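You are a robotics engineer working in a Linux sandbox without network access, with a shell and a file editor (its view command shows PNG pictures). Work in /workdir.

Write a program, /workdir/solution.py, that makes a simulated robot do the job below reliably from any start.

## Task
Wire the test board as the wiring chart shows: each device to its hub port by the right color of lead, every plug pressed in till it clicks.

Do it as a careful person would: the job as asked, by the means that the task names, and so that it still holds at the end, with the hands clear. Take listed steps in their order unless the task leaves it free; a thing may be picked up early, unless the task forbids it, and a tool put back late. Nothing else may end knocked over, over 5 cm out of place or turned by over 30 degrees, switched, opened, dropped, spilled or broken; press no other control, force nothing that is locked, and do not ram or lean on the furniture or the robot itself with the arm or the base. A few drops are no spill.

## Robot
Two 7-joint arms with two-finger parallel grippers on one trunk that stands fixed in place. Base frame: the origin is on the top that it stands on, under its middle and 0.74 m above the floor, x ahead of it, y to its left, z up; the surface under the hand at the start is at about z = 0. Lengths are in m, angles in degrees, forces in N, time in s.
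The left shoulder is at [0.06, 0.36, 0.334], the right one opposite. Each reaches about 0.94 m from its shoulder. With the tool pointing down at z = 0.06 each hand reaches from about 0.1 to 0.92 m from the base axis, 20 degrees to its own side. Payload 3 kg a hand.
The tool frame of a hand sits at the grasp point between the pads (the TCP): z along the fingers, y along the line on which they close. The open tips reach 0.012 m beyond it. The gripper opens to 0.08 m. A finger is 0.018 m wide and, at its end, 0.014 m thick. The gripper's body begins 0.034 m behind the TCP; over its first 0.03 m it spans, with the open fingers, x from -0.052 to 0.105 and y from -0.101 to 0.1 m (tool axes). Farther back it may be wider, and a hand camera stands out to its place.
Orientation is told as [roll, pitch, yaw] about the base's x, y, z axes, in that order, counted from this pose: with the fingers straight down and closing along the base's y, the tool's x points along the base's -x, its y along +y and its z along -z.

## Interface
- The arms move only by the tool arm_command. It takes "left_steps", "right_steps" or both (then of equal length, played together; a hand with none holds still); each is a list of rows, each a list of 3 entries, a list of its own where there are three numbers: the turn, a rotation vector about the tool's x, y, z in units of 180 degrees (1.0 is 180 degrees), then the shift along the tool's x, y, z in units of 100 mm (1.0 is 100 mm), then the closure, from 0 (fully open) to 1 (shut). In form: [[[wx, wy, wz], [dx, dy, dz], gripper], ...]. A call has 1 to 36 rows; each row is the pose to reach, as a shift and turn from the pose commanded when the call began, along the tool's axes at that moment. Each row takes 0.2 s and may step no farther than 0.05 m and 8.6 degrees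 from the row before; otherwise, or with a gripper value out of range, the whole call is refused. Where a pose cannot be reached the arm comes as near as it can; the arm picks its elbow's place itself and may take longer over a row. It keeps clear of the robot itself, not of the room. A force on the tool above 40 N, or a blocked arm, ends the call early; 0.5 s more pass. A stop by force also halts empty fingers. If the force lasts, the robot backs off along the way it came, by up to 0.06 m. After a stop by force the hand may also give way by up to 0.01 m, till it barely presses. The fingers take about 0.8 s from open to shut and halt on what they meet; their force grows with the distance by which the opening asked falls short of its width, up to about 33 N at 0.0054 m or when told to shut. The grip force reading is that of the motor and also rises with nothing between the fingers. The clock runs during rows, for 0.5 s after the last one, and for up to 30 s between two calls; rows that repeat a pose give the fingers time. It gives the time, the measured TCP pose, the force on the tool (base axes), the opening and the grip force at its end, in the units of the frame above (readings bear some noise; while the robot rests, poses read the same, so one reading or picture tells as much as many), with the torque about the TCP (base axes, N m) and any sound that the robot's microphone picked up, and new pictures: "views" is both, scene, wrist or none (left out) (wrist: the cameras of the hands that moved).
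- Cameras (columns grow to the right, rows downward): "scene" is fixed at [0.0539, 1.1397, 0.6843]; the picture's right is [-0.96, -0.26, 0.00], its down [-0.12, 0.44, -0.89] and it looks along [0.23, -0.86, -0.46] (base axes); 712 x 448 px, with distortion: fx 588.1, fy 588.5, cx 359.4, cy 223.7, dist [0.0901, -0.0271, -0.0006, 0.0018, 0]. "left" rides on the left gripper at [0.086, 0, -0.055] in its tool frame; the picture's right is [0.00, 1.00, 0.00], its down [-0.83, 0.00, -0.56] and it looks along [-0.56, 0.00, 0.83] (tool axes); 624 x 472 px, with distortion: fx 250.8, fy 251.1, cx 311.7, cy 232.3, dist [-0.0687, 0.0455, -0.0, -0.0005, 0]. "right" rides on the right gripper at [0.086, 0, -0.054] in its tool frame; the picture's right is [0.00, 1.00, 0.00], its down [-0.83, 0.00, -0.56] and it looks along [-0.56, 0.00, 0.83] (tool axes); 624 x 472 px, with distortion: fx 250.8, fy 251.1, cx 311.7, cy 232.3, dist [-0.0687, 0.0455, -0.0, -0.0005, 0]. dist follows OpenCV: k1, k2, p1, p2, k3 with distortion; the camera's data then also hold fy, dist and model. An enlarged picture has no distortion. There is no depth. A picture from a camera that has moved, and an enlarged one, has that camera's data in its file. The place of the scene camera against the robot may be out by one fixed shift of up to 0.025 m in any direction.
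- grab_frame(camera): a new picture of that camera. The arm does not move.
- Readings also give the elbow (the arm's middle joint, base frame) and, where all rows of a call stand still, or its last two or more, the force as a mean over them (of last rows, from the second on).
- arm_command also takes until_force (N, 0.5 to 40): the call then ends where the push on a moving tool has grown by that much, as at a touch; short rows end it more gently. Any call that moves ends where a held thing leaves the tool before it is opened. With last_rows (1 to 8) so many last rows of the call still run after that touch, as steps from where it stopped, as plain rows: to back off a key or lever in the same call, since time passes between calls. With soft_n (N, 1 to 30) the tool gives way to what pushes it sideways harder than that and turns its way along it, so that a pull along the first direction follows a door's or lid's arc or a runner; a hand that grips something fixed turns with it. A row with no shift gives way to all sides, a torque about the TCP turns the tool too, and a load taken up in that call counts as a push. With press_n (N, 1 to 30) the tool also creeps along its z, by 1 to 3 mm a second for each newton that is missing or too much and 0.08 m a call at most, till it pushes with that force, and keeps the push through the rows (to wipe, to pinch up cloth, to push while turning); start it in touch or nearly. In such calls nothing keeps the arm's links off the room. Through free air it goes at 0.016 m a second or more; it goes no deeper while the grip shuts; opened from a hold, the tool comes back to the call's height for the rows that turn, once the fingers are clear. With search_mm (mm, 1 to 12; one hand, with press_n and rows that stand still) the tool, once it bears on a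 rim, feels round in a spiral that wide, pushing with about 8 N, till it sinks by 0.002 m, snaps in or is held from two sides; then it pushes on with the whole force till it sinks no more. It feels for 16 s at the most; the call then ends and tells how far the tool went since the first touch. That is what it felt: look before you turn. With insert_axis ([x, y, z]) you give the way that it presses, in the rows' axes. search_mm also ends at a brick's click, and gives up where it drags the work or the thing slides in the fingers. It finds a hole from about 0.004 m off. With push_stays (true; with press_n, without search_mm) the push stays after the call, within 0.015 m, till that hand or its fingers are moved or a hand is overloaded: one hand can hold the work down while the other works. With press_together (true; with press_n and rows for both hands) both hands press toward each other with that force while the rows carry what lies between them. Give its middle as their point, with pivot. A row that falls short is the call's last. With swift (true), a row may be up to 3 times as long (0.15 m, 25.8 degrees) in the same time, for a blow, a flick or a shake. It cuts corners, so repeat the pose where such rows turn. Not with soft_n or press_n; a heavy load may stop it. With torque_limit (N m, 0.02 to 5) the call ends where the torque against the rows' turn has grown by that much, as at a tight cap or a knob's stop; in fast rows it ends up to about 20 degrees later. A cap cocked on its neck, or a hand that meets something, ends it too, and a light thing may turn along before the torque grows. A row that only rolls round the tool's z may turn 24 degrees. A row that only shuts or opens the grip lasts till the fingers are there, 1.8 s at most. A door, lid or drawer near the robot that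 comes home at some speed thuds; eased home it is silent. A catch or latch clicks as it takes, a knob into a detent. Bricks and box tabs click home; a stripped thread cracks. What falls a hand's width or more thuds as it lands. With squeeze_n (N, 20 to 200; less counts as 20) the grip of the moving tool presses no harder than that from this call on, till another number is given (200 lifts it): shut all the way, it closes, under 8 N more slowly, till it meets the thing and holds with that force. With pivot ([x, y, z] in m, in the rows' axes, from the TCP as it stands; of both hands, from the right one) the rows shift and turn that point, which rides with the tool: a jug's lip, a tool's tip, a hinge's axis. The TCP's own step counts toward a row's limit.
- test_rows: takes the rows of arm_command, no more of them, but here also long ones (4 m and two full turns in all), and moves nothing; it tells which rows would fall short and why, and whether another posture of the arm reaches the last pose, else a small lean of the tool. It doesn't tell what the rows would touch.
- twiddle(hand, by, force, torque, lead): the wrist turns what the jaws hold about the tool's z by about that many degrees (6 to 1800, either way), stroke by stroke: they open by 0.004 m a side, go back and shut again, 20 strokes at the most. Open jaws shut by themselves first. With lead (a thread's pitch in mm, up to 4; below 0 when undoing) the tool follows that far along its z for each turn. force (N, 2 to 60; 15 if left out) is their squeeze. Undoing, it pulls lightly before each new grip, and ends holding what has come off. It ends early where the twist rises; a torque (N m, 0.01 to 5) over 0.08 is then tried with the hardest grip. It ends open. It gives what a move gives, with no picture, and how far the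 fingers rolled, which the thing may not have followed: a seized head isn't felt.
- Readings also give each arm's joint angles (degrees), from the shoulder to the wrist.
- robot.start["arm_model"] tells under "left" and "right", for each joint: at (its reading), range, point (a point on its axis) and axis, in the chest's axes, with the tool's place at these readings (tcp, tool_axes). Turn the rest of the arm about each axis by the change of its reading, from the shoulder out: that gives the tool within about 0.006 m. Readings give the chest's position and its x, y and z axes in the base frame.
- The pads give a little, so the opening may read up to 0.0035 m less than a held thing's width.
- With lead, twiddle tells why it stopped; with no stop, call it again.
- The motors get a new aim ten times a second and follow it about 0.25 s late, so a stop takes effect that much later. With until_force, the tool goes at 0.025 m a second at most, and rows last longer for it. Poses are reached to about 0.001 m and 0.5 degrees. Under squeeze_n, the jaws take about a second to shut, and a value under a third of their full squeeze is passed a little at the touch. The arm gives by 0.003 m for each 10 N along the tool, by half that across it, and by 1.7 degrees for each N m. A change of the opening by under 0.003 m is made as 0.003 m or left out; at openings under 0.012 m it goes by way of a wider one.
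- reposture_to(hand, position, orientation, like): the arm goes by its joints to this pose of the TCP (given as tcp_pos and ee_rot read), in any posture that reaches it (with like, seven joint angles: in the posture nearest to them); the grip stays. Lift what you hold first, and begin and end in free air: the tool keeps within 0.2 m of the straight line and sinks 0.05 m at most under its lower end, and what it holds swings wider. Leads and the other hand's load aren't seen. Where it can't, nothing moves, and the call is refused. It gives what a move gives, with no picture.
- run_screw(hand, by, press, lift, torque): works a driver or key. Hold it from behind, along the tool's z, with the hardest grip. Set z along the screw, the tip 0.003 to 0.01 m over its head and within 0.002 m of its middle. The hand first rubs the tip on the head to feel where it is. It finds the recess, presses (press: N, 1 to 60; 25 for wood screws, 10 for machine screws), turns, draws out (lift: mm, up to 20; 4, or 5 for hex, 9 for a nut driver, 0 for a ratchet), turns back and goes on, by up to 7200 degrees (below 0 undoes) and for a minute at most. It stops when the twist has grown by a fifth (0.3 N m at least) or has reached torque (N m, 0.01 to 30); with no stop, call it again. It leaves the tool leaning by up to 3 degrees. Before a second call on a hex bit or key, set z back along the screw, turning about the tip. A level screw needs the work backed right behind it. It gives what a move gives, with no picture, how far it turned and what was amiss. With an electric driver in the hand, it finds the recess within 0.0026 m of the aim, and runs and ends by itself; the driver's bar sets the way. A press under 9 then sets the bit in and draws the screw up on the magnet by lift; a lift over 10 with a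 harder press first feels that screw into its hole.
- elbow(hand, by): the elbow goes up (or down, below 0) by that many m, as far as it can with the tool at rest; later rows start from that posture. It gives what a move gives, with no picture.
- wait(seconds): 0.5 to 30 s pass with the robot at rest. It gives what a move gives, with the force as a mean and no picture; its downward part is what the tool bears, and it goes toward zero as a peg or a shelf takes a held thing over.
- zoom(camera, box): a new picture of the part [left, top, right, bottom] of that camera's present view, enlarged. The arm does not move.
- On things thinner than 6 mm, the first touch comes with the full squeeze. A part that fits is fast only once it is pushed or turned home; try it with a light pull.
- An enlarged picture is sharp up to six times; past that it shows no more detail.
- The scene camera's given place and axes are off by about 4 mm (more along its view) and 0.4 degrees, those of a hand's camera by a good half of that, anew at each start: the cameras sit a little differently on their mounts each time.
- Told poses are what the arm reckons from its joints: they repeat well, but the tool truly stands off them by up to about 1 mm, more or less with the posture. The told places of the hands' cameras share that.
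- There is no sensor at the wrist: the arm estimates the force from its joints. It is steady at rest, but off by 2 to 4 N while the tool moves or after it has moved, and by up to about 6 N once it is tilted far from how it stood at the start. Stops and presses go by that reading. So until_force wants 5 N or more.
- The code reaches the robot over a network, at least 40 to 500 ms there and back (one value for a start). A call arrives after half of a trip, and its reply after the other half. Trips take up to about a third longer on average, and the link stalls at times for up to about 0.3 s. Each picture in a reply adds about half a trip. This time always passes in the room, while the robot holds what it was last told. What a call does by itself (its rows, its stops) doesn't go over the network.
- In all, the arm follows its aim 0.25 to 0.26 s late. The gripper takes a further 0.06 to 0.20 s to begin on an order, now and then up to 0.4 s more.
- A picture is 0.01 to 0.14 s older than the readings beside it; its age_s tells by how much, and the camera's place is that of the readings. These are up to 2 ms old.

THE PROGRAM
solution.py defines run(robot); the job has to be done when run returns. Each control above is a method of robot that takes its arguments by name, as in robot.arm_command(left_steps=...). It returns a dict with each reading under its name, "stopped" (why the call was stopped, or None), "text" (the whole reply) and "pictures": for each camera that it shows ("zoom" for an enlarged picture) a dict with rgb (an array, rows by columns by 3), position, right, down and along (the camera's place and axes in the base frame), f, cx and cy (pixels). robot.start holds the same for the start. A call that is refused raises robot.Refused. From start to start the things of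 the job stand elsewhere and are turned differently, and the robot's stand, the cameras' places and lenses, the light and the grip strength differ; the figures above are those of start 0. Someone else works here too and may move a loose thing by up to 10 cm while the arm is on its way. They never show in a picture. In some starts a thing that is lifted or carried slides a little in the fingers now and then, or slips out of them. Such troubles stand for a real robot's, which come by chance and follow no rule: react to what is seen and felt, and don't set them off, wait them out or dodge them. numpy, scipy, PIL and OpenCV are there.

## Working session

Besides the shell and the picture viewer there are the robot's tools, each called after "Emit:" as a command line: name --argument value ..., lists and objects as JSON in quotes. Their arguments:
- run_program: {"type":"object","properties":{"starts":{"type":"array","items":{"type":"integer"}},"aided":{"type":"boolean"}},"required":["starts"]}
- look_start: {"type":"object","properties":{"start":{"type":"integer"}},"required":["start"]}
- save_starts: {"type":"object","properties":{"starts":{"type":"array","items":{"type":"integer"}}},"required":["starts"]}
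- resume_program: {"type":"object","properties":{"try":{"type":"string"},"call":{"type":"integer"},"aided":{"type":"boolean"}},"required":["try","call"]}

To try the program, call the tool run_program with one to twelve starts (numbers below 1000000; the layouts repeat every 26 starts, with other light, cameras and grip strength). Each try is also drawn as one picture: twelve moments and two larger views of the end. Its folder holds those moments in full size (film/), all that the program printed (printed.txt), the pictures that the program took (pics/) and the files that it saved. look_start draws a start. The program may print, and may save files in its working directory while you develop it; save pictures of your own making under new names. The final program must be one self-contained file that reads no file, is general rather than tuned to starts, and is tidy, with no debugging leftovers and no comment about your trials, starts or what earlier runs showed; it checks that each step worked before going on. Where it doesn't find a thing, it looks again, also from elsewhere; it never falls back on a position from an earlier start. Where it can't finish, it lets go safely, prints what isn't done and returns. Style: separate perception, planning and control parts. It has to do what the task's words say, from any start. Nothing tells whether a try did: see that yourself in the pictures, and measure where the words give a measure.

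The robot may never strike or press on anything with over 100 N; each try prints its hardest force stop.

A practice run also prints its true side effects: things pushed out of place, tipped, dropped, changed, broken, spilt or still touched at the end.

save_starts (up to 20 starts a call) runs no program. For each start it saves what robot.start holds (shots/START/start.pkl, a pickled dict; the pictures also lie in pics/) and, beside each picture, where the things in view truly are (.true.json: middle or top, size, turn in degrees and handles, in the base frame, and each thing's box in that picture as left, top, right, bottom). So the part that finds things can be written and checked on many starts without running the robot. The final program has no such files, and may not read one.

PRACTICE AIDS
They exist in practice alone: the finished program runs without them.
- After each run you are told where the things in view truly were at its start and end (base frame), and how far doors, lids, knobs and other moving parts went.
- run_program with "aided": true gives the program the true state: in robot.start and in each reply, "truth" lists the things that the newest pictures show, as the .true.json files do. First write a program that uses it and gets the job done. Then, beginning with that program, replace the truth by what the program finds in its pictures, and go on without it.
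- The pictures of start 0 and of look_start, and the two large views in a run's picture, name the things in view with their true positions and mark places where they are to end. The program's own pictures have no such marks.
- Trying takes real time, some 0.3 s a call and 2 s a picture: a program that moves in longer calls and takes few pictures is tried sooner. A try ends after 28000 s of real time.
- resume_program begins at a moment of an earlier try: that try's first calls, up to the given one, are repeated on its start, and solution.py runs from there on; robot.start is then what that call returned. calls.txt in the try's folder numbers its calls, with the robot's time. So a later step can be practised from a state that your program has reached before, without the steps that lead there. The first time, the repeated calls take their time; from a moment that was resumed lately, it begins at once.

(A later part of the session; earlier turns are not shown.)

```bash
cd /workdir && cat src/c_perception.py
```

```text
# ======================================================================================
# Perception
# ======================================================================================

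class Picture:
    """A camera picture with its geometry.

    `mount` corrects the camera's told pose; `blockers` are balls that may block its view.
    """

    def __init__(self, data, gains=(1.0, 1.0, 1.0), mount=np.eye(4), blockers=np.zeros((0, 4))):
        self.blockers = blockers
        self.rgb = data["rgb"].astype(np.float32) * np.float32(gains)
        told = Rotation.from_matrix(np.column_stack([data["right"], data["down"], data["along"]]))
        self.told_pose = pose_of(told.as_matrix(), data["position"])
        self.pose = self.told_pose @ mount
        self.focal = np.array([data["f"], data.get("fy", data["f"])])
        self.centre = np.array([data["cx"], data["cy"]])
        self.distortion = np.array(data.get("dist", np.zeros(5)), float)
        self.size = np.array(self.rgb.shape[1::-1])

    @property
    def position(self):
        return self.pose[:3, 3]

    def seen_from(self, frame):
        """The same picture, with the camera's pose given in another frame."""
        picture = copy(self)
        picture.pose = np.linalg.inv(frame) @ self.pose
        return picture

    def project(self, points, pose=None):
        local = unplace(self.pose if pose is None else pose, points)
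        x, y = np.moveaxis(np.clip(local[..., :2] / np.maximum(local[..., 2:], 1e-3), -3, 3), -1, 0)
        k1, k2, p1, p2, k3 = self.distortion
        r2 = x * x + y * y
        radial = 1 + r2 * (k1 + r2 * (k2 + r2 * k3))
        return np.stack([x * radial + 2 * p1 * x * y + p2 * (r2 + 2 * x * x),
                         y * radial + 2 * p2 * x * y + p1 * (r2 + 2 * y * y)], -1) * self.focal + self.centre

    def shows(self, points, border=0):
        pixels = self.project(points)
        return np.all((pixels >= border) & (pixels <= self.size - 1 - border), axis=-1)

    def sees(self, points, border=15):
        """Whether points are in the picture, with nothing of the robot in front of them."""
        sight, centres = np.reshape(points, (-1, 3)) - self.position, self.blockers[:, :3] - self.position
        shares = np.clip(sight @ centres.T / np.sum(sight * sight, axis=1, keepdims=True), 0, 1)
        misses = np.linalg.norm(shares[..., None] * sight[:, None] - centres, axis=-1)
        return self.shows(points, border) & np.all(misses > self.blockers[:, 3], axis=1)

    def undistorted(self, pixels):
        """Where the pixels' rays pass the plane one unit in front of the camera."""
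        matrix = np.array([[self.focal[0], 0, self.centre[0]], [0, self.focal[1], self.centre[1]], [0, 0, 1]])
        return cv2.undistortPoints(np.reshape(pixels, (-1, 1, 2)).astype(float), matrix, self.distortion)[:, 0]

    def rays(self, pixels):
        ideal = self.undistorted(pixels)
        return unit(np.column_stack([ideal, np.ones(len(ideal))])) @ self.pose[:3, :3].T

    def on_level(self, pixels, height):
        rays = self.rays(pixels)
        return self.position + rays * ((height - self.position[2]) / np.minimum(rays[:, 2:], -1e-3))

    def sample(self, image, points):
        """What a per-pixel image holds at a two-dimensional array of points in space."""
        pixels = self.project(points).astype(np.float32)
        return cv2.remap(image, pixels, None, cv2.INTER_LINEAR, borderValue=0)

    def without(self, image, outlines, margin=2):
        """The image with the convex bodies around these point sets blanked out."""
        image, (rows, columns) = image.copy(), np.nonzero(image)
        if len(rows) == 0:
            return image
        ideal, shares = self.undistorted(np.column_stack([columns, rows])), np.linspace(0, 1, 41)[:, None, None, None]
        for points in outlines:
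            edges = unplace(self.pose, (shares * points[:, None] + (1 - shares) * points[None]).reshape(-1, 3))
            edges = edges[edges[:, 2] > 0.005]
            if len(np.unique(edges.round(4), axis=0)) > 2:
                hidden = depth_inside(convex_outline(edges[:, :2] / edges[:, 2:]), ideal) > -margin / self.focal[0]
                image[rows[hidden], columns[hidden]] = 0
        return image

    def tint(self, hue, tolerance=20):
        """How strongly each pixel has this hue: its chroma, or 0 for another hue or for grey."""
        found, saturation, value = cv2.split(cv2.cvtColor(self.rgb, cv2.COLOR_RGB2HSV))
        off = np.abs((found - hue + 180) % 360 - 180)
        gate = np.clip((tolerance - off) / 5, 0, 1) * np.clip((saturation - 0.12) / 0.1, 0, 1)
        return (saturation * value * gate).astype(np.float32)

    def lead_tint(self, colour):
        warm = colour in ("red", "yellow")  # these lie close to the hues of the hub and of the room
        dark = colour in ("green", "purple")
        return self.tint(LEAD_HUES[colour], 14 if warm else 23) * (1.3 if dark else 1.0)


def convex_outline(points):
    return points[cv2.convexHull(np.float32(points), returnPoints=False)[:, 0]]


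def depth_inside(outline, points):
    """How far points of a plane lie inside a convex outline; negative outside."""
    edges = np.roll(outline, -1, axis=0) - outline
    inward = unit(edges[:, ::-1] * [-1, 1])
    return np.min(points @ inward.T - np.sum(outline * inward, axis=1), axis=1)


def level_grid(centre, half_size, step):
    """A level square of points; rows run along x and columns along y."""
    xs, ys = (np.arange(-round(half / step), round(half / step) + 1) * step for half in np.broadcast_to(half_size, 2))
    return np.stack(np.meshgrid(xs, ys, [0.0], indexing="ij"), -1)[:, :, 0] + centre


def blobs(mask, least_area):
    count, labels, stats, _ = cv2.connectedComponentsWithStats(mask.astype(np.uint8))
    return [labels == i for i in range(1, count) if stats[i, cv2.CC_STAT_AREA] >= least_area]


def opened(mask, width):
    disc = cv2.getStructuringElement(cv2.MORPH_ELLIPSE, (width, width))
    return cv2.morphologyEx(mask.astype(np.uint8), cv2.MORPH_OPEN, disc)


def white_balance(picture):
    """Channel gains that make the bench top grey and give it a brightness of 80."""
    grid = level_grid([0.3, 0.0, 0.0], (0.2, 0.5), 0.01)
    colours = picture.sample(picture.rgb, grid)[picture.shows(grid, 2)]
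    return 80 / np.maximum(np.median(colours, axis=0), 1)


def orange_bars(picture, height):
    """Long orange things, taken to lie at this height: middle, direction, length and width."""
    bars = []
    mask = cv2.morphologyEx(np.uint8(picture.tint(HUB_HUE, 12) > 70), cv2.MORPH_CLOSE, np.ones((5, 5)))
    for blob in blobs(opened(mask, 3), 150):
        outline = max(cv2.findContours(blob.astype(np.uint8), cv2.RETR_EXTERNAL, cv2.CHAIN_APPROX_NONE)[0], key=len)
        points = picture.on_level(outline, height)
        middle, (length, width), direction = cv2.minAreaRect(np.float32(points[:, :2] * 1000))
        if length < width:
            length, width, direction = width, length, direction + 90
        bars.append((np.append(np.array(middle) / 1000, height), direction, length / 1000, width / 1000))
    return bars


def find_board(picture):
    """The board's rough pose, from the orange hub and the teal sensor beside it."""
    teal = picture.tint(SENSOR_HUE, 18)
    for middle, direction, length, width in orange_bars(picture, Board.FACE_HEIGHT):
        if abs(length - Board.HUB_SIZE[1]) > 0.03 or abs(width - Board.HUB_SIZE[0]) > 0.025:
            continue
        for yaw in (direction - 90, direction + 90):
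            board = Board(middle + 0.0085 * heading(yaw), (yaw + 180) % 360 - 180)
            face = place(board.pose, level_grid([0.09, 0.0, 0.0], (0.03, 0.02), 0.004))
            if np.mean(picture.sample(teal, face) > 25) > 0.4:
                return board
    return None


def ring_response(picture, centre, reach, step):
    """How much like a socket's metal ring the picture looks, on a grid around centre."""
    rim = Board.RING_RADII[0] + 0.003
    radius = np.linalg.norm(level_grid(np.zeros(3), rim, step), axis=-1)
    grid = level_grid(centre, reach + rim, step)
    patch = picture.sample(picture.rgb, grid)
    response = 0
    for ring in Board.RING_RADII:
        offset = (radius - ring) / 0.0006
        kernel = offset * np.exp(-offset ** 2 / 2) / np.maximum(radius, step)
        kernel = np.where(kernel > 0, kernel / kernel[kernel > 0].sum(), -kernel / kernel[kernel < 0].sum())
        response = response + np.linalg.norm(cv2.filter2D(patch, -1, kernel.astype(np.float32)), axis=-1)
    cut = len(radius) // 2
    return response[cut:-cut, cut:-cut], grid[cut:-cut, cut:-cut]


def find_rings(picture, board, reach=0.014):
    """The pixels of the sockets that the picture shows clearly, by their number on the board."""
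    step, found = 0.0004, {}
    for hole, centre in enumerate(board.holes):
        if not picture.shows(centre, 20):
            continue
        response, grid = ring_response(picture, centre, reach, step)
        row, column = np.unravel_index(np.argmax(response), response.shape)
        if min(row, column) == 0 or max(row, column) == len(response) - 1 or response[row, column] < 60:
            continue
        point = grid[row, column].copy()
        for axis, (a, b, c) in enumerate((response[row - 1:row + 2, column], response[row, column - 1:column + 2])):
            point[axis] += step * (a - c) / (2 * (a - 2 * b + c) - 1e-9)
        found[hole] = picture.project(point)
    return found


def calibrate(sightings, board):
    """Fit the board's pose and one camera's mount to rings seen from several poses.

    Returns the board, the mount and the misses of the rings, in pixels.
    """
    def unpack(x):
        mount = pose_of(Rotation.from_rotvec(x[4:7]).as_matrix(), x[7:])
        return Board(x[:3], np.degrees(x[3])), mount

    def misses(x):
        fitted, mount = unpack(x)
        return np.vstack([picture.project(fitted.holes[list(rings)], picture.told_pose @ mount) - list(rings.values())
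                          for picture, rings in sightings])

    def residuals(x):
        errors = misses(x).ravel() / 0.4
        expected = np.r_[(x[2] - Board.FACE_HEIGHT) / 0.0005, x[4:7] / 0.004, x[7:] / 0.002]
        return np.r_[errors / (1 + (errors / 2) ** 2) ** 0.375, expected]

    start = np.r_[board.pose[:3, 3], np.radians(board.yaw), np.zeros(6)]
    x = least_squares(residuals, start, x_scale=0.001).x
    return (*unpack(x), np.linalg.norm(misses(x), axis=1))


def find_chart(picture):
    """The chart's pose, from the hub that is drawn on it."""
    (y0, z0), (y1, z1) = Chart.BAR
    orange = cv2.GaussianBlur(np.clip(picture.tint(HUB_HUE, 12) / 80, 0, 1), (0, 0), 1.0)
    face = np.stack(np.meshgrid(np.arange(y0 - 0.02, y1 + 0.02, 0.003), np.arange(z0 - 0.012, z1 + 0.012, 0.002)), -1)
    inside = np.all((face > [y0, z0]) & (face < [y1, z1]), axis=-1)

    def mismatch(x):
        return (picture.sample(orange, Chart(*x).on_face(face).reshape(*inside.shape, 3)) - inside).ravel()

    for middle, direction, length, _ in orange_bars(picture, (z0 + z1) / 2):
        if abs(length - (y1 - y0)) > 0.04:
            continue
        yaw = direction + 90 if heading(direction + 90) @ (middle - picture.position) > 0 else direction - 90
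        x = np.append((middle - Chart(0, 0, yaw).on_face([0, (z0 + z1) / 2])[0])[:2], yaw)
        for _ in range(8):
            steps = np.diag([0.001, 0.001, 0.3])
            slopes = np.column_stack([(mismatch(x + step) - mismatch(x - step)) / 2 for step in steps])
            x = x - steps @ np.clip(np.linalg.lstsq(slopes, mismatch(x), rcond=None)[0], -4, 4)
        if np.mean(mismatch(x) ** 2) < 0.2:
            return Chart(*x)
    return None


def read_chart(picture, chart):
    """The wires that the chart asks for: each colour has one dot on a device and one on a port."""
    spot = np.array(list(product((-0.002, 0.0, 0.002), repeat=2)))
    tints = [picture.lead_tint(colour) for colour in LEAD_HUES]
    places = []
    for dots in (Chart.DEVICE_DOTS, Chart.PORT_DOTS):
        points = np.array([chart.on_face(spot + dot) for dot in dots])
        strength = np.array([np.minimum(picture.sample(tint, points), 50).mean(axis=1) for tint in tints])
        colours, chosen = linear_sum_assignment(-strength)
        if strength[colours, chosen].min() < 20:
            return None
        places.append(chosen)
    return [Wire(colour, int(device), int(port)) for colour, device, port in zip(LEAD_HUES, *places)]


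def find_bins(picture, hidden):
    """Points on the rims of the parts bins: red things that are far bigger than a plug."""
    grid = level_grid([0.4, 0.0, 0.06], (0.4, 0.7), 0.002)
    red = picture.sample(picture.without(picture.lead_tint("red"), hidden), grid) > 40
    rims = np.vstack([np.zeros((0, 3))] + [grid[blob] for blob in blobs(opened(red, 5), 300)])
    return np.unique(np.round(rims / 0.02), axis=0) * 0.02


def plug_template(yaw, step):
    """A plug seen from above, for matching: coloured body and boot, none of it on nut and pin."""
    grid = level_grid(np.zeros(3), 0.034, step)
    behind, aside = BODY_MIDDLE - grid @ heading(yaw), np.abs(grid @ heading(yaw + 90))
    radius = np.interp(behind, [0.0195, 0.02, 0.0395, 0.043, 0.053, 0.062, 0.0625],
                       [-1, 0.007, 0.007, 0.0045, 0.003, 0.0015, -1])
    body = aside < radius
    around = (aside > np.maximum(radius, -0.003) + 0.002) & (aside < 0.014) & (behind > 0.008) & (behind < 0.056)
    return ((body * 1.0 - around * 0.7) / body.sum()).astype(np.float32)


def spot_plugs(picture, tint, centre, half_size, height=PLUG_RADIUS):
    """Plug-shaped patches in a tint image, taken to lie level at this height; the best first."""
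    step, reach = 0.001, 50
    grid = level_grid([centre[0], centre[1], height], np.add(half_size, reach * step), step)
    top = np.clip(picture.sample(tint, grid) / 45 - 0.3, 0, 1)
    yaws = np.arange(0, 360, 15)
    templates = [plug_template(yaw, step) for yaw in yaws]
    found = []
    for blob in blobs(opened(top > 0.6, 9), 60):
        cells = np.argwhere(blob)
        if len(cells) > 2500:
            continue
        window = tuple(slice(max(low - reach, 0), high + reach) for low, high in zip(cells.min(0), cells.max(0)))
        scores = np.array([cv2.filter2D(top[window], -1, template) for template in templates]) * blob[window]
        while scores.max() > 0.45:
            k, row, column = np.unravel_index(np.argmax(scores), scores.shape)
            middle = grid[window][row, column]
            found.append(Plug(middle + BODY_MIDDLE * heading(yaws[k]), heading(yaws[k]), float(scores.max())))
            scores[:, np.linalg.norm(grid[window] - middle, axis=-1) < 0.014] = 0
    return sorted(found, key=lambda plug: -plug.match)


def plug_outlines(picture, plug):
    """The outline of each part of a plug in the picture, the farthest part first."""
    side = axes_from(plug.axis, picture.position - plug.middle + 1e-6)
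    angles = np.linspace(0, 2 * np.pi, 16, endpoint=False)
    circle = np.column_stack([np.cos(angles), np.sin(angles)]) @ side[:, :2].T * 1.01
    camera = (plug.tip - picture.position) @ plug.axis
    outlines = []
    for front, back, front_radius, back_radius, coloured in sorted(
            PLUG_PARTS, key=lambda part: -max(part[0] - camera, camera - part[1])):
        pixels = picture.project(np.vstack([plug.at(front) + front_radius * circle, plug.at(back) + back_radius * circle]))
        outlines.append((convex_outline(pixels), coloured))
    return outlines


def plug_cover(picture, plug, pixels, blur):
    """The share of each pixel that the plug's coloured part would fill."""
    inside = np.full(len(pixels), -np.inf)
    for outline, coloured in plug_outlines(picture, plug):
        depth = depth_inside(outline, pixels)
        inside = np.maximum(inside, depth) if coloured else np.minimum(inside, -depth)
    return 0.5 + 0.5 * np.tanh(0.8 * inside / blur)


def plug_evidence(picture, tint, plug, blur_width):
    """Pixels around a plug's expected place, how coloured they are, and the blur in pixels."""
    scale = picture.focal[0] / unplace(picture.pose, plug.middle)[2]
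    blur, margin = max(blur_width * scale, 0.7), (0.003 + 2 * blur_width) * scale
    ends = picture.project(plug.at(np.array([0.014, 0.050])))
    pad = PLUG_RADIUS * scale * 1.3 + margin
    low, high = np.maximum(ends.min(0) - pad, 0), np.minimum(ends.max(0) + pad, picture.size - 1)
    stride = max(int(0.0007 * scale), 1)
    pixels = np.mgrid[int(low[0]):int(high[0]):stride, int(low[1]):int(high[1]):stride].reshape(2, -1).T
    if len(pixels) < 50:
        return None
    ahead = Plug(plug.tip + 0.002 * plug.axis, plug.axis)
    near = np.max([depth_inside(outline, pixels) for outline, _ in plug_outlines(picture, ahead)], axis=0) > -margin
    cable = unit(ends[1] - ends[0])
    pixels = pixels[near & ((pixels - ends[1]) @ cable < margin + PLUG_RADIUS * scale * abs(
        unit(plug.middle - picture.position) @ plug.axis))]
    inside = plug_cover(picture, plug, pixels, blur) > 0.6
    if inside.sum() < 10:
        return None
    level = max(np.percentile(tint[pixels[inside, 1], pixels[inside, 0]], 60), 20)
    share = cv2.GaussianBlur(np.clip(tint / (0.7 * level), 0, 1), (0, 0), max(blur * blur - 0.5, 0.01) ** 0.5)
    return pixels, share[pixels[:, 1], pixels[:, 0]], blur


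def fit_plug(views, guess, side, spread, anchor=None):
    """Fit a plug's pose to (picture, tint) pairs.

    The pose is expected to differ from `anchor` (or the guess) by about `spread`: shifts along
    `side`, across it and along the plug, then tilts toward `side` and across it.
    """
    anchor = anchor or guess
    frame = axes_from(anchor.axis, side)
    sizes = np.array([0.001, 0.001, 0.001, 3.0, 3.0])
    spread = np.asarray(spread, float) / sizes

    def plug_at(x):
        axis = unit(frame @ np.append(np.radians(x[3:] * sizes[3:]), 1))
        return Plug(anchor.middle + frame @ (x[:3] * sizes[:3]) + BODY_MIDDLE * axis, axis)

    def errors(x, evidence):
        plug = plug_at(x)
        return [plug_cover(picture, plug, pixels, blur) - share for picture, (pixels, share, blur) in evidence]

    lean = guess.axis @ frame
    x = np.r_[(guess.middle - anchor.middle) @ frame, np.degrees(lean[:2] / max(lean[2], 0.3))] / sizes
    for blur_width, rounds in ((0.002, 4), (0.001, 3), (0.0005, 4)):
        evidence = [(picture, plug_evidence(picture, tint, plug_at(x), blur_width)) for picture, tint in views]
        if any(seen is None for _, seen in evidence):
            return Plug(guess.tip, guess.axis, 0.0)
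        for _ in range(rounds):
            now = errors(x, evidence)
            weights = np.concatenate([np.sqrt(3000 / len(e) / (1 + (e / 0.35) ** 2)) for e in now])
            now = np.concatenate(now)
            slopes = np.column_stack([(np.concatenate(errors(x + 0.1 * e, evidence)) - now) / 0.1 for e in np.eye(5)])
            system = np.vstack([slopes * weights[:, None], np.diag(1 / spread), 0.3 * np.eye(5)])
            target = np.r_[now * weights, x / spread, np.zeros(5)]
            x = x - np.clip(np.linalg.lstsq(system, target, rcond=None)[0], -3, 3)
    plug = plug_at(x)
    overlaps = []
    for picture, (pixels, share, blur) in evidence:
        cover = plug_cover(picture, plug, pixels, blur)
        overlaps.append(np.minimum(cover, share).sum() / np.maximum(cover, share).sum())
    plug.match = float(min(overlaps))
    return plug


def cable_points(picture, tint, centre, half_size, plugs):
    """Places on the table where a lead of this tint lies, apart from the given plugs."""
    tint = picture.without(tint, [plug.outline() for plug in plugs])
    grid = level_grid([centre[0], centre[1], CABLE_RADIUS], half_size, 0.001)
    points = grid[picture.sample(tint, grid) > 22]
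    return flat(np.unique(np.round(points / 0.004), axis=0) * 0.004) + CABLE_RADIUS * UP


def between_pads(plug, grip):
    """A plug in tool axes, once the closing fingers have centred it at `grip` behind its tip."""
    axis = unit(plug.axis * [1, 0, 1])
    return Plug(plug.at(grip) * [1, 0, 1] + grip * axis, axis)


def fit_held_plug(pictures, colour, expected, tool, trusted=False):
    """Fit a plug between the pads: it may have slid and turned in the plane between them.

    One picture tells little about tilt, so a trusted tilt is kept unless the picture is clearly against it.
    """
    views = [(picture, picture.lead_tint(colour)) for picture in pictures]
    side = np.cross(tool[:3, 1], expected.axis)
    best = expected
    for pitch, slide in product((0, -25, 25), (0.0, -0.008, 0.008)):
        moved = pose_of(turn(tool[:3, 1], pitch), tool[:3, 3] + slide * expected.axis) @ pose_of(np.eye(3), -tool[:3, 3])
        plug = fit_plug(views, expected.placed(moved), side, (0.002, 0.0003, 0.002, 6, 0.5), expected)
        best = plug if best is expected or plug.match > best.match + 0.02 else best
        if best.match > 0.8:
            break
    if best.match < 0.45 and len(pictures) > 1:  # the hand's own camera may see it end-on
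        other = fit_held_plug(pictures[1:], colour, expected, tool)
        return other if other.match > 0.65 else best
    if trusted:
        steady = fit_plug(views, expected, side, (0.0002, 0.0003, 0.002, 0.5, 0.5))
        best = steady if steady.match > best.match - 0.035 else best
    if len(pictures) == 1:  # nor does it tell much about the distance from the camera
        ray = unit(best.middle - pictures[0].position)
        best = Plug(best.tip - ray * ((best.middle - expected.middle) @ ray), best.axis, best.match)
    return best


def find_hanging_plug(picture, colour, nut, facing, doubt):
    """A plug that hangs with its nut near this point, seen by a camera that faces it from the side.

    A kinked cable may hold it tilted toward the camera or away.  That is hard to see, so a fit
    that is tilted by 30 degrees has to match better by `doubt`.
    """
    views = [(picture, 2 * picture.lead_tint(colour))]  # a plug's side gets about half the light that its top does
    wall = pose_of(axes_from(-facing, -UP), nut)
    fits = []
    for depth in (0.0, 0.025, -0.025):
        for spot in spot_plugs(picture.seen_from(wall), views[0][1], np.zeros(3), 0.075, depth)[:3]:
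            if spot.axis[0] > 0.3:
                fits.append(fit_plug(views, spot.placed(wall), facing, (0.02, 0.02, 0.02, 0.5, 15)))
        if any(plug.match > 0.8 for plug in fits):
            break
    plumb = max(fits, key=lambda plug: plug.match, default=None)
    if plumb is None:
        return None
    options = [(plumb.match, plumb)]
    for tilt in (-30, -15, 15, 30, 45):
        axis = unit(plumb.axis + np.tan(np.radians(tilt)) * facing)
        plug = fit_plug(views, Plug(plumb.middle + BODY_MIDDLE * axis, axis), facing, (0.02, 0.02, 0.02, 0.5, 15))
        options.append((plug.match - doubt * abs(tilt) / 30, plug))
    score, plug = max(options, key=lambda option: option[0])
    return plug if score > 0.7 else None


def lead_image(bench, picture, colour):
    """The tint of a lead's colour, without the other things that have it too."""
    alike = {"red": (Board.KNOBS[0], Board.KNOBS[2]), "yellow": (Board.HUB, Board.DEVICES[0], Board.KNOBS[1], Board.KNOBS[3])}
    hidden = bench.board.outlines(alike.get(colour, ())) + [bench.chart.outline()]
    hidden += [bench.seated_plug(hole).outline() for hole in bench.seated if bench.seated[hole] == colour]
    return picture.without(picture.lead_tint(colour), hidden)


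def fit_lying_plug(bench, picture, tint, spot):
    """Fit a plug to a patch of the picture: level on whatever is under it, or else propped up."""
    for height in (Board.FACE_HEIGHT, Board.FACE_HEIGHT + Board.PLATE[1][2], 0.0):
        middle = picture.on_level(picture.project(spot.middle), height + PLUG_RADIUS)[0]
        if bench.height_under(middle) > height - 0.001:
            break
    level = fit_plug([(picture, tint)], Plug(middle + BODY_MIDDLE * spot.axis, spot.axis), UP, (0.0002, 0.01, 0.01, 0.5, 20))
    if level.match > 0.7:
        return level
    propped = fit_plug([(picture, tint)], level, UP, (0.003, 0.01, 0.01, 15, 20))
    return propped if propped.match > level.match + 0.1 and min(propped.tip[2], propped.middle[2]) > 0 else level


def note_leads(bench, picture, centre, half_size):
    """Bring what is known of the loose plugs and cables up to date, in a square around centre."""
    def out_of_sight(points):
        return ~picture.sees(points) | (np.abs(np.reshape(points, (-1, 3)) - centre)[:, :2].max(axis=1) > half_size)

    def is_new(plug, known):
        return all(np.linalg.norm(other.at(np.linspace(0, 0.07, 15)) - plug.middle, axis=1).min() > 0.011 for other in known)

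    for colour in LEAD_HUES:
        count = 2 - list(bench.seated.values()).count(colour)
        if count == 0:
            continue
        tint, plugs = lead_image(bench, picture, colour), []
        for spot in spot_plugs(picture, tint, centre, half_size):
            if len(plugs) < count and spot.match > 0.55 and bench.has_room_for(spot.middle) and is_new(spot, plugs):
                plug = fit_lying_plug(bench, picture, tint, spot)
                if plug.match > 0.62 and picture.sees(plug.middle)[0] and is_new(plug, plugs):
                    plugs.append(plug)
        unseen = [plug for plug in bench.loose[colour] if out_of_sight(plug.middle)[0] and is_new(plug, plugs)]
        bench.loose[colour] = (plugs + unseen)[:count]
        cable = cable_points(picture, tint, centre, half_size, bench.loose[colour])
        bench.cables[colour] = np.vstack([cable[bench.has_room_for(cable)], bench.cables[colour][out_of_sight(bench.cables[colour])]])


def cable_at_hole(picture, bench, hole, colour, held):
    """Where cables seem to lie on a socket or beside it, counted from its middle."""
    grid = level_grid(bench.board.holes[hole] + CABLE_RADIUS * UP, 0.024, 0.001)
    plugs = [bench.seated_plug(seated).outline() for seated in bench.seated] + [held.outline()]
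    points = [np.zeros((0, 3))]
    for seen in set(bench.seated.values()) | {colour}:
        if (seen, hole) != ("yellow", bench.board.device_hole(0)):  # that device is yellow itself
            points.append(grid[picture.sample(picture.without(picture.lead_tint(seen), plugs), grid) > 35])
    return flat(np.vstack(points) - bench.board.holes[hole])


def seated_shares(pictures, bench, hole):
    """In each picture that shows the place: how much of a seated plug's body has the colour that it should."""
    body = bench.seated_plug(hole).middle + box_grid([-0.003, -0.003, -0.002], [0.003, 0.003, 0.012], 0.002)
    return [np.mean(picture.sample(picture.lead_tint(bench.seated[hole]), body[None]) > 12)
            for picture in pictures if picture.sees(body, 5).all()]


def vacated_holes(pictures, bench, pops):
    """The holes whose plugs are gone.  For each pop that was heard, one of them is judged more strictly."""
    shares = {hole: seated_shares(pictures, bench, hole) for hole in bench.seated}
    dev_note("shares", pops, {hole: np.round(seen, 2).tolist() for hole, seen in shares.items()})  # DEV
    holes = sorted((hole for hole in shares if shares[hole]), key=lambda hole: np.mean(shares[hole]))
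    return [hole for rank, hole in enumerate(holes) if np.mean(shares[hole]) < (0.6 if rank < pops else 0.35)]


def note_bins(bench, picture):
    rims = find_bins(picture, bench.board.outlines(Board.KNOBS) + [bench.chart.outline()])
    bench.bins = np.unique(np.vstack([bench.bins, rims]), axis=0)
```

```bash
cd /workdir && cat src/d_planning.py
```

```text
# ======================================================================================
# Planning: the arms' kinematics, what is in the way, and the choice of poses and routes
# ======================================================================================

class Arm:
    """One arm's kinematics, and its shape as balls (x, y, z, radius).  The left arm mirrors the right one."""

    # Per joint (modified Denavit-Hartenberg): length, offset, twist.
    LINKS = ((0, 0.333, 0), (0, 0, -90), (0, 0.316, 90), (0.0825, 0, 90), (-0.0825, 0.384, -90), (0, 0, 90), (0.088, 0, 90))
    FOOT = np.array([[0, 0, 0.02, 0.078], [0, 0, 0.09, 0.07], [0, 0, 0.16, 0.062], [0, 0, 0.23, 0.062],
                     [-0.07, 0.03, 0.03, 0.075], [-0.07, -0.03, 0.03, 0.075]])
    KEEP_OUT = balls(np.outer(np.arange(0, 0.26, 0.03), UP), 0.106)  # the robot keeps the other arm out of this
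    # Per ball: the frame that it rides on (7 is the tool's), its place there and its radius.
    UPPER_ARM = ((0, 0, -0.07, 0, 0.06), (0, 0, 0, 0, 0.065), (1, 0, 0, 0.07, 0.06), (1, 0, -0.1, 0, 0.06),
                 (1, 0, -0.17, 0, 0.06), (2, 0, 0, -0.08, 0.06), (2, 0.08, 0.05, 0, 0.06), (3, 0, 0, 0.05, 0.06))
    FOREARM = ((3, -0.08, 0.08, 0, 0.06), (4, 0, 0, -0.23, 0.06), (4, 0, 0.05, -0.17, 0.05), (4, 0, 0.085, -0.09, 0.035))
    WRIST = ((4, 0, 0.075, 0, 0.055), (5, 0, 0, 0.005, 0.055), (5, 0.088, 0.03, 0, 0.05), (5, 0.088, -0.02, 0, 0.05),
             (6, 0, 0, 0.075, 0.048), (6, 0.05, 0.05, 0.085, 0.028))
    HAND = (tuple((7, 0, y, z, 0.029) for y in np.linspace(-0.076, 0.076, 6) for z in (-0.061, -0.08))
            + ((7, -0.036, 0, -0.05, 0.019), (7, -0.036, 0, -0.072, 0.019), (7, 0.05, 0, -0.095, 0.017),
               (7, 0.093, 0, -0.065, 0.019)))
    SHAPE = np.array(UPPER_ARM + FOREARM + WRIST + HAND)
    NEAR_SHOULDER, FROM_WRIST = len(UPPER_ARM), len(UPPER_ARM + FOREARM)

    def __init__(self, hand, start):
        model = start["arm_model"][hand]
        mirror = 1 if hand == "right" else -1
        self.signs = np.array([mirror, 1, mirror, -1, mirror, -1, mirror])
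        self.zeros = np.array([0, 0, 0, 0, 0, 180, 45 * mirror])
        self.low, self.high = np.array(model["range"], float).T
        self.base = np.add(start["chest position"], model["point"][0]) - self.LINKS[0][1] * UP
        self.flange = pose_of(turn(UP, 180 - 45 * mirror), 0.207 * UP)
        self.foot, self.keep_out = self.FOOT + np.append(self.base, 0), self.KEEP_OUT + np.append(self.base, 0)
        self.centres = self.SHAPE[:, 1:4] * np.where(np.isin(self.SHAPE[:, :1], (1, 3, 5)), [1, 1, mirror], [1, mirror, 1])

    def frames(self, joints):
        """The frames of the seven joints and of the tool, for each row of joint angles."""
        angles = np.radians(np.atleast_2d(joints) * self.signs + self.zeros)
        frame, frames = pose_of(np.eye(3), self.base), []
        for (length, offset, twist), cos, sin in zip(self.LINKS, np.cos(angles).T, np.sin(angles).T):
            spin = np.tile(np.eye(4), (len(angles), 1, 1))
            spin[:, 0, 0], spin[:, 0, 1], spin[:, 1, 0], spin[:, 1, 1], spin[:, 2, 3] = cos, -sin, sin, cos, offset
            cos, sin = np.cos(np.radians(twist)), np.sin(np.radians(twist))
            frame = frame @ np.array([[1, 0, 0, length], [0, cos, -sin, 0], [0, sin, cos, 0], [0, 0, 0, 1]]) @ spin
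            frames.append(frame)
        return np.stack(frames + [frame @ self.flange], axis=1)

    def tool(self, joints):
        poses = self.frames(joints)[:, 7]
        return poses if np.ndim(joints) == 2 else poses[0]

    def balls(self, joints):
        frames = self.frames(joints)[:, self.SHAPE[:, 0].astype(int)]
        centres = np.einsum("nkij,kj->nki", frames[..., :3, :3], self.centres) + frames[..., :3, 3]
        return np.concatenate([centres, np.broadcast_to(self.SHAPE[:, 4:], (*centres.shape[:2], 1))], axis=-1)

    def sweep(self, start, goal, stride=0.025, degrees=6):
        """The tool's poses, a stride apart, while the joints go evenly from start to goal."""
        poses = self.tool(np.linspace(start, goal, 11))
        steps = [pose_step(a, b) for a, b in zip(poses, poses[1:])]
        most = max(max(np.degrees(np.linalg.norm(spin)) / degrees, np.linalg.norm(shift) / stride) for spin, shift in steps)
        return self.tool(np.linspace(start, goal, int(10 * most) + 2))[1:]

    def solve(self, poses, seeds, rounds=25):
        """Joint angles for tool poses, with joint 3 kept as in the seed; and which are reached."""
        joints, free = np.array(seeds, float), [0, 1, 3, 4, 5, 6]
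        for _ in range(rounds):
            frames = self.frames(joints)
            tool = frames[:, 7]
            spin = Rotation.from_matrix(poses[:, :3, :3] @ tool[:, :3, :3].swapaxes(1, 2)).as_rotvec()
            error = np.hstack([poses[:, :3, 3] - tool[:, :3, 3], 0.3 * spin])
            axes = frames[:, free][..., :3, 2] * self.signs[free, None]
            levers = tool[:, None, :3, 3] - frames[:, free][..., :3, 3]
            slopes = np.concatenate([np.cross(axes, levers), 0.3 * axes], axis=2)
            step = np.linalg.solve(slopes @ slopes.swapaxes(1, 2) + 1e-4 * np.eye(6), slopes @ error[..., None])[..., 0]
            joints[:, free] += np.degrees(step) / np.maximum(np.abs(step).max(axis=1, keepdims=True) / 0.4, 1)
            joints = np.clip(joints, self.low + 3, self.high - 3)
        return joints, np.linalg.norm(error, axis=1) < 0.0005

    def postures(self, poses, swivels=(0,)):
        """Elbow-up postures that reach the poses: the index of each one's pose, and its joints."""
        index, swivel, wrap = (grid.ravel() for grid in np.meshgrid(np.arange(len(poses)), swivels, (-90, 90)))
        poses = np.asarray(poses)[index]
        outward = poses[:, :3, 3] - 0.2 * poses[:, :3, 2] - self.base
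        seeds = np.tile([0.0, 10, 0, 120, 0, 50, 0], (len(index), 1))
        seeds[:, 0] = self.signs[0] * np.degrees(np.arctan2(outward[:, 1], outward[:, 0])) - swivel
        seeds[:, 2] = swivel
        twist = Rotation.from_matrix(self.tool(seeds)[:, :3, :3].swapaxes(1, 2) @ poses[:, :3, :3]).as_quat()
        roll = self.signs[6] * 2 * np.degrees(np.arctan2(twist[:, 2], twist[:, 3]))
        middle = (self.low[6] + self.high[6]) / 2 + wrap / 3
        seeds[:, 6] = np.clip((roll - middle + 180) % 360 - 180 + middle, self.low[6] + 5, self.high[6] - 5)
        _, distinct = np.unique(np.column_stack([index, np.round(seeds)]), axis=0, return_index=True)
        joints, reached = self.solve(poses[distinct], seeds[distinct])
        return index[distinct][reached], joints[reached]

    def strain(self, joints):
        """A cost that grows near the joints' limits and with a folded or stretched arm."""
        room = np.minimum(joints - self.low, self.high - joints)
        elbow, wrist = joints[..., 3], joints[..., 5]
        return (np.sum(np.maximum(1 - room / 22, 0) ** 2, axis=-1) * 3 + np.maximum((elbow - 148) / 10, 0) ** 2
                + np.maximum((50 - elbow) / 20, 0) ** 2 + np.maximum((15 - wrist) / 12, 0) ** 2
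                + np.abs(joints[..., 2]) / 100 + (joints[..., 4] / 130) ** 2)


def finger_balls(opening):
    return np.array([[0, side * (opening / 2 + out), z, radius] for side in (-1, 1) for out, z, radius in
                     ((0.007, 0.003, 0.009), (0.009, -0.010, 0.0105), (0.012, -0.024, 0.0125))])


def carried(poses, shape):
    """Balls given in tool axes, for each of the tool's poses."""
    centres = shape[:, :3] @ poses[:, :3, :3].swapaxes(1, 2) + poses[:, None, :3, 3]
    return np.concatenate([centres, np.broadcast_to(shape[:, 3:], (len(poses), len(shape), 1))], axis=-1)


def gap_between(a, b):
    """The least distance between two sets of balls."""
    if a.shape[-2] == 0 or b.shape[-2] == 0:
        return np.full(a.shape[:-2], np.inf)
    p, q = a[..., :3], b[..., :3]
    squares = np.sum(p * p, -1)[..., None] + np.sum(q * q, -1)[..., None, :] - 2 * p @ q.swapaxes(-1, -2)
    return np.min(np.sqrt(np.maximum(squares, 0)) - a[..., 3:] - b[..., None, :, 3], axis=(-1, -2))


def box_distance(points, boxes, rounded=False):
    """The distance to the nearest of the boxes, or of the upright cylinders that fit into them."""
    low, high = np.moveaxis(np.array(boxes), 1, 0)
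    offsets = np.abs(points[..., None, :] - (low + high) / 2)
    if rounded:
        offsets[..., 0], offsets[..., 1] = np.linalg.norm(offsets[..., :2], axis=-1), 0
    outside = offsets - (high - low) / 2
    return np.min(np.linalg.norm(np.maximum(outside, 0), axis=-1) + np.minimum(outside.max(axis=-1), 0), axis=-1)


class Bench:
    """What is known of the bench and of the things on it."""

    WALL = 0.77
    TOP = ((-0.05, -0.63), (0.74, 0.63))  # y is counted from the board, which is fixed amid the bench
    POST = np.array([[0.03, 0, 0.02, 0.052], [0.03, 0, 0.1, 0.05], [0.02, 0, 0.19, 0.04], [0.0, 0, 0.27, 0.04],
                     [-0.03, 0, 0.35, 0.04], [-0.05, 0, 0.43, 0.04], [-0.07, 0, 0.51, 0.04]])

    def __init__(self):
        self.board = None
        self.chart = None
        self.bins = np.zeros((0, 3))
        self.seated = {}  # hole -> colour
        self.attempts = []  # the grasps and insertions that were tried so far
        self.loose = {colour: [] for colour in LEAD_HUES}
        self.cables = {colour: np.zeros((0, 3)) for colour in LEAD_HUES}

    def forget(self, colour):
        self.loose[colour], self.cables[colour] = [], np.zeros((0, 3))

    def seated_plug(self, hole):
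        return Plug(self.board.holes[hole] - PIN_LENGTH * UP, -UP)

    def cable_exit(self, hole):
        return self.seated_plug(hole).at(PLUG_LENGTH)

    def inside_edges(self, points):
        """How far points lie inside the edges of the bench top."""
        points = points[..., :2] - [0, self.board.middle[1]]
        return np.minimum(points - self.TOP[0], self.TOP[1] - points).min(axis=-1)

    def has_room_for(self, points):
        """Whether points lie over the bench top, and not where the bins stand."""
        on_top = self.inside_edges(points) > 0
        return on_top & (gap_between(balls(flat(points), 0)[:, None], balls(flat(self.bins), 0)) > 0.02).reshape(on_top.shape)

    def height_under(self, points):
        """The height of the table, or of the board, under each of the points."""
        local = unplace(self.board.pose, points)[..., None, :2]
        low, high = np.moveaxis(np.array(Board.BLOCKS), 1, 0)
        over = np.all((local >= low[:, :2]) & (local <= high[:, :2]), axis=-1)
        return np.max(over * (high[:, 2] + Board.FACE_HEIGHT), axis=-1)

    def arches(self):
        """Balls around where the cables of finished leads stand."""
        ends = [[self.cable_exit(hole) for hole in self.seated if self.seated[hole] == colour] for colour in LEAD_HUES]
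        tops = [a + share * (b - a) + 0.025 * UP for a, b in (pair for pair in ends if len(pair) == 2)
                for share in (0.05, 0.5, 0.95)]
        return balls(tops, 0.04)

    def holes_at_risk(self, wire, wires):
        """How many holes of the other wires lie where this one's cable may come down: beside its middle."""
        ends = self.board.holes[self.board.holes_of(wire)]
        dips = ends.mean(axis=0) + np.outer([-0.04, 0.04], np.cross(UP, unit(ends[1] - ends[0])))
        return sum(np.linalg.norm(dips - self.board.holes[hole], axis=1).min() < 0.022
                   for other in wires if other is not wire for hole in self.board.holes_of(other))

    def clearance(self, shape):
        """The least distance from each set of balls to anything firm, the table aside."""
        points, radii = shape[..., :3], shape[..., 3]
        distances = [self.WALL - points[..., 0]]
        if self.board is not None:
            local = unplace(self.board.pose, points)
            distances += [box_distance(local, Board.BLOCKS), box_distance(local, Board.KNOBS, rounded=True)]
        if self.chart is not None:
            x, y, z = np.moveaxis(unplace(self.chart.pose, points), -1, 0)
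            outside = np.stack([(Chart.LEAN * z - Chart.HALF_DEPTH - x) / np.hypot(1, Chart.LEAN),
                                np.abs(y) - Chart.HALF_WIDTH, z - Chart.HEIGHT])
            distances.append(np.maximum(outside.max(axis=0), np.linalg.norm(np.maximum(outside[:2], 0), axis=0) - 1e-3))
        firm = np.vstack([self.POST, balls(self.bins, 0.025)] + [self.seated_plug(hole).balls() for hole in self.seated])
        return np.minimum(np.min(np.min(distances, axis=0) - radii, axis=-1), gap_between(shape, firm))
```

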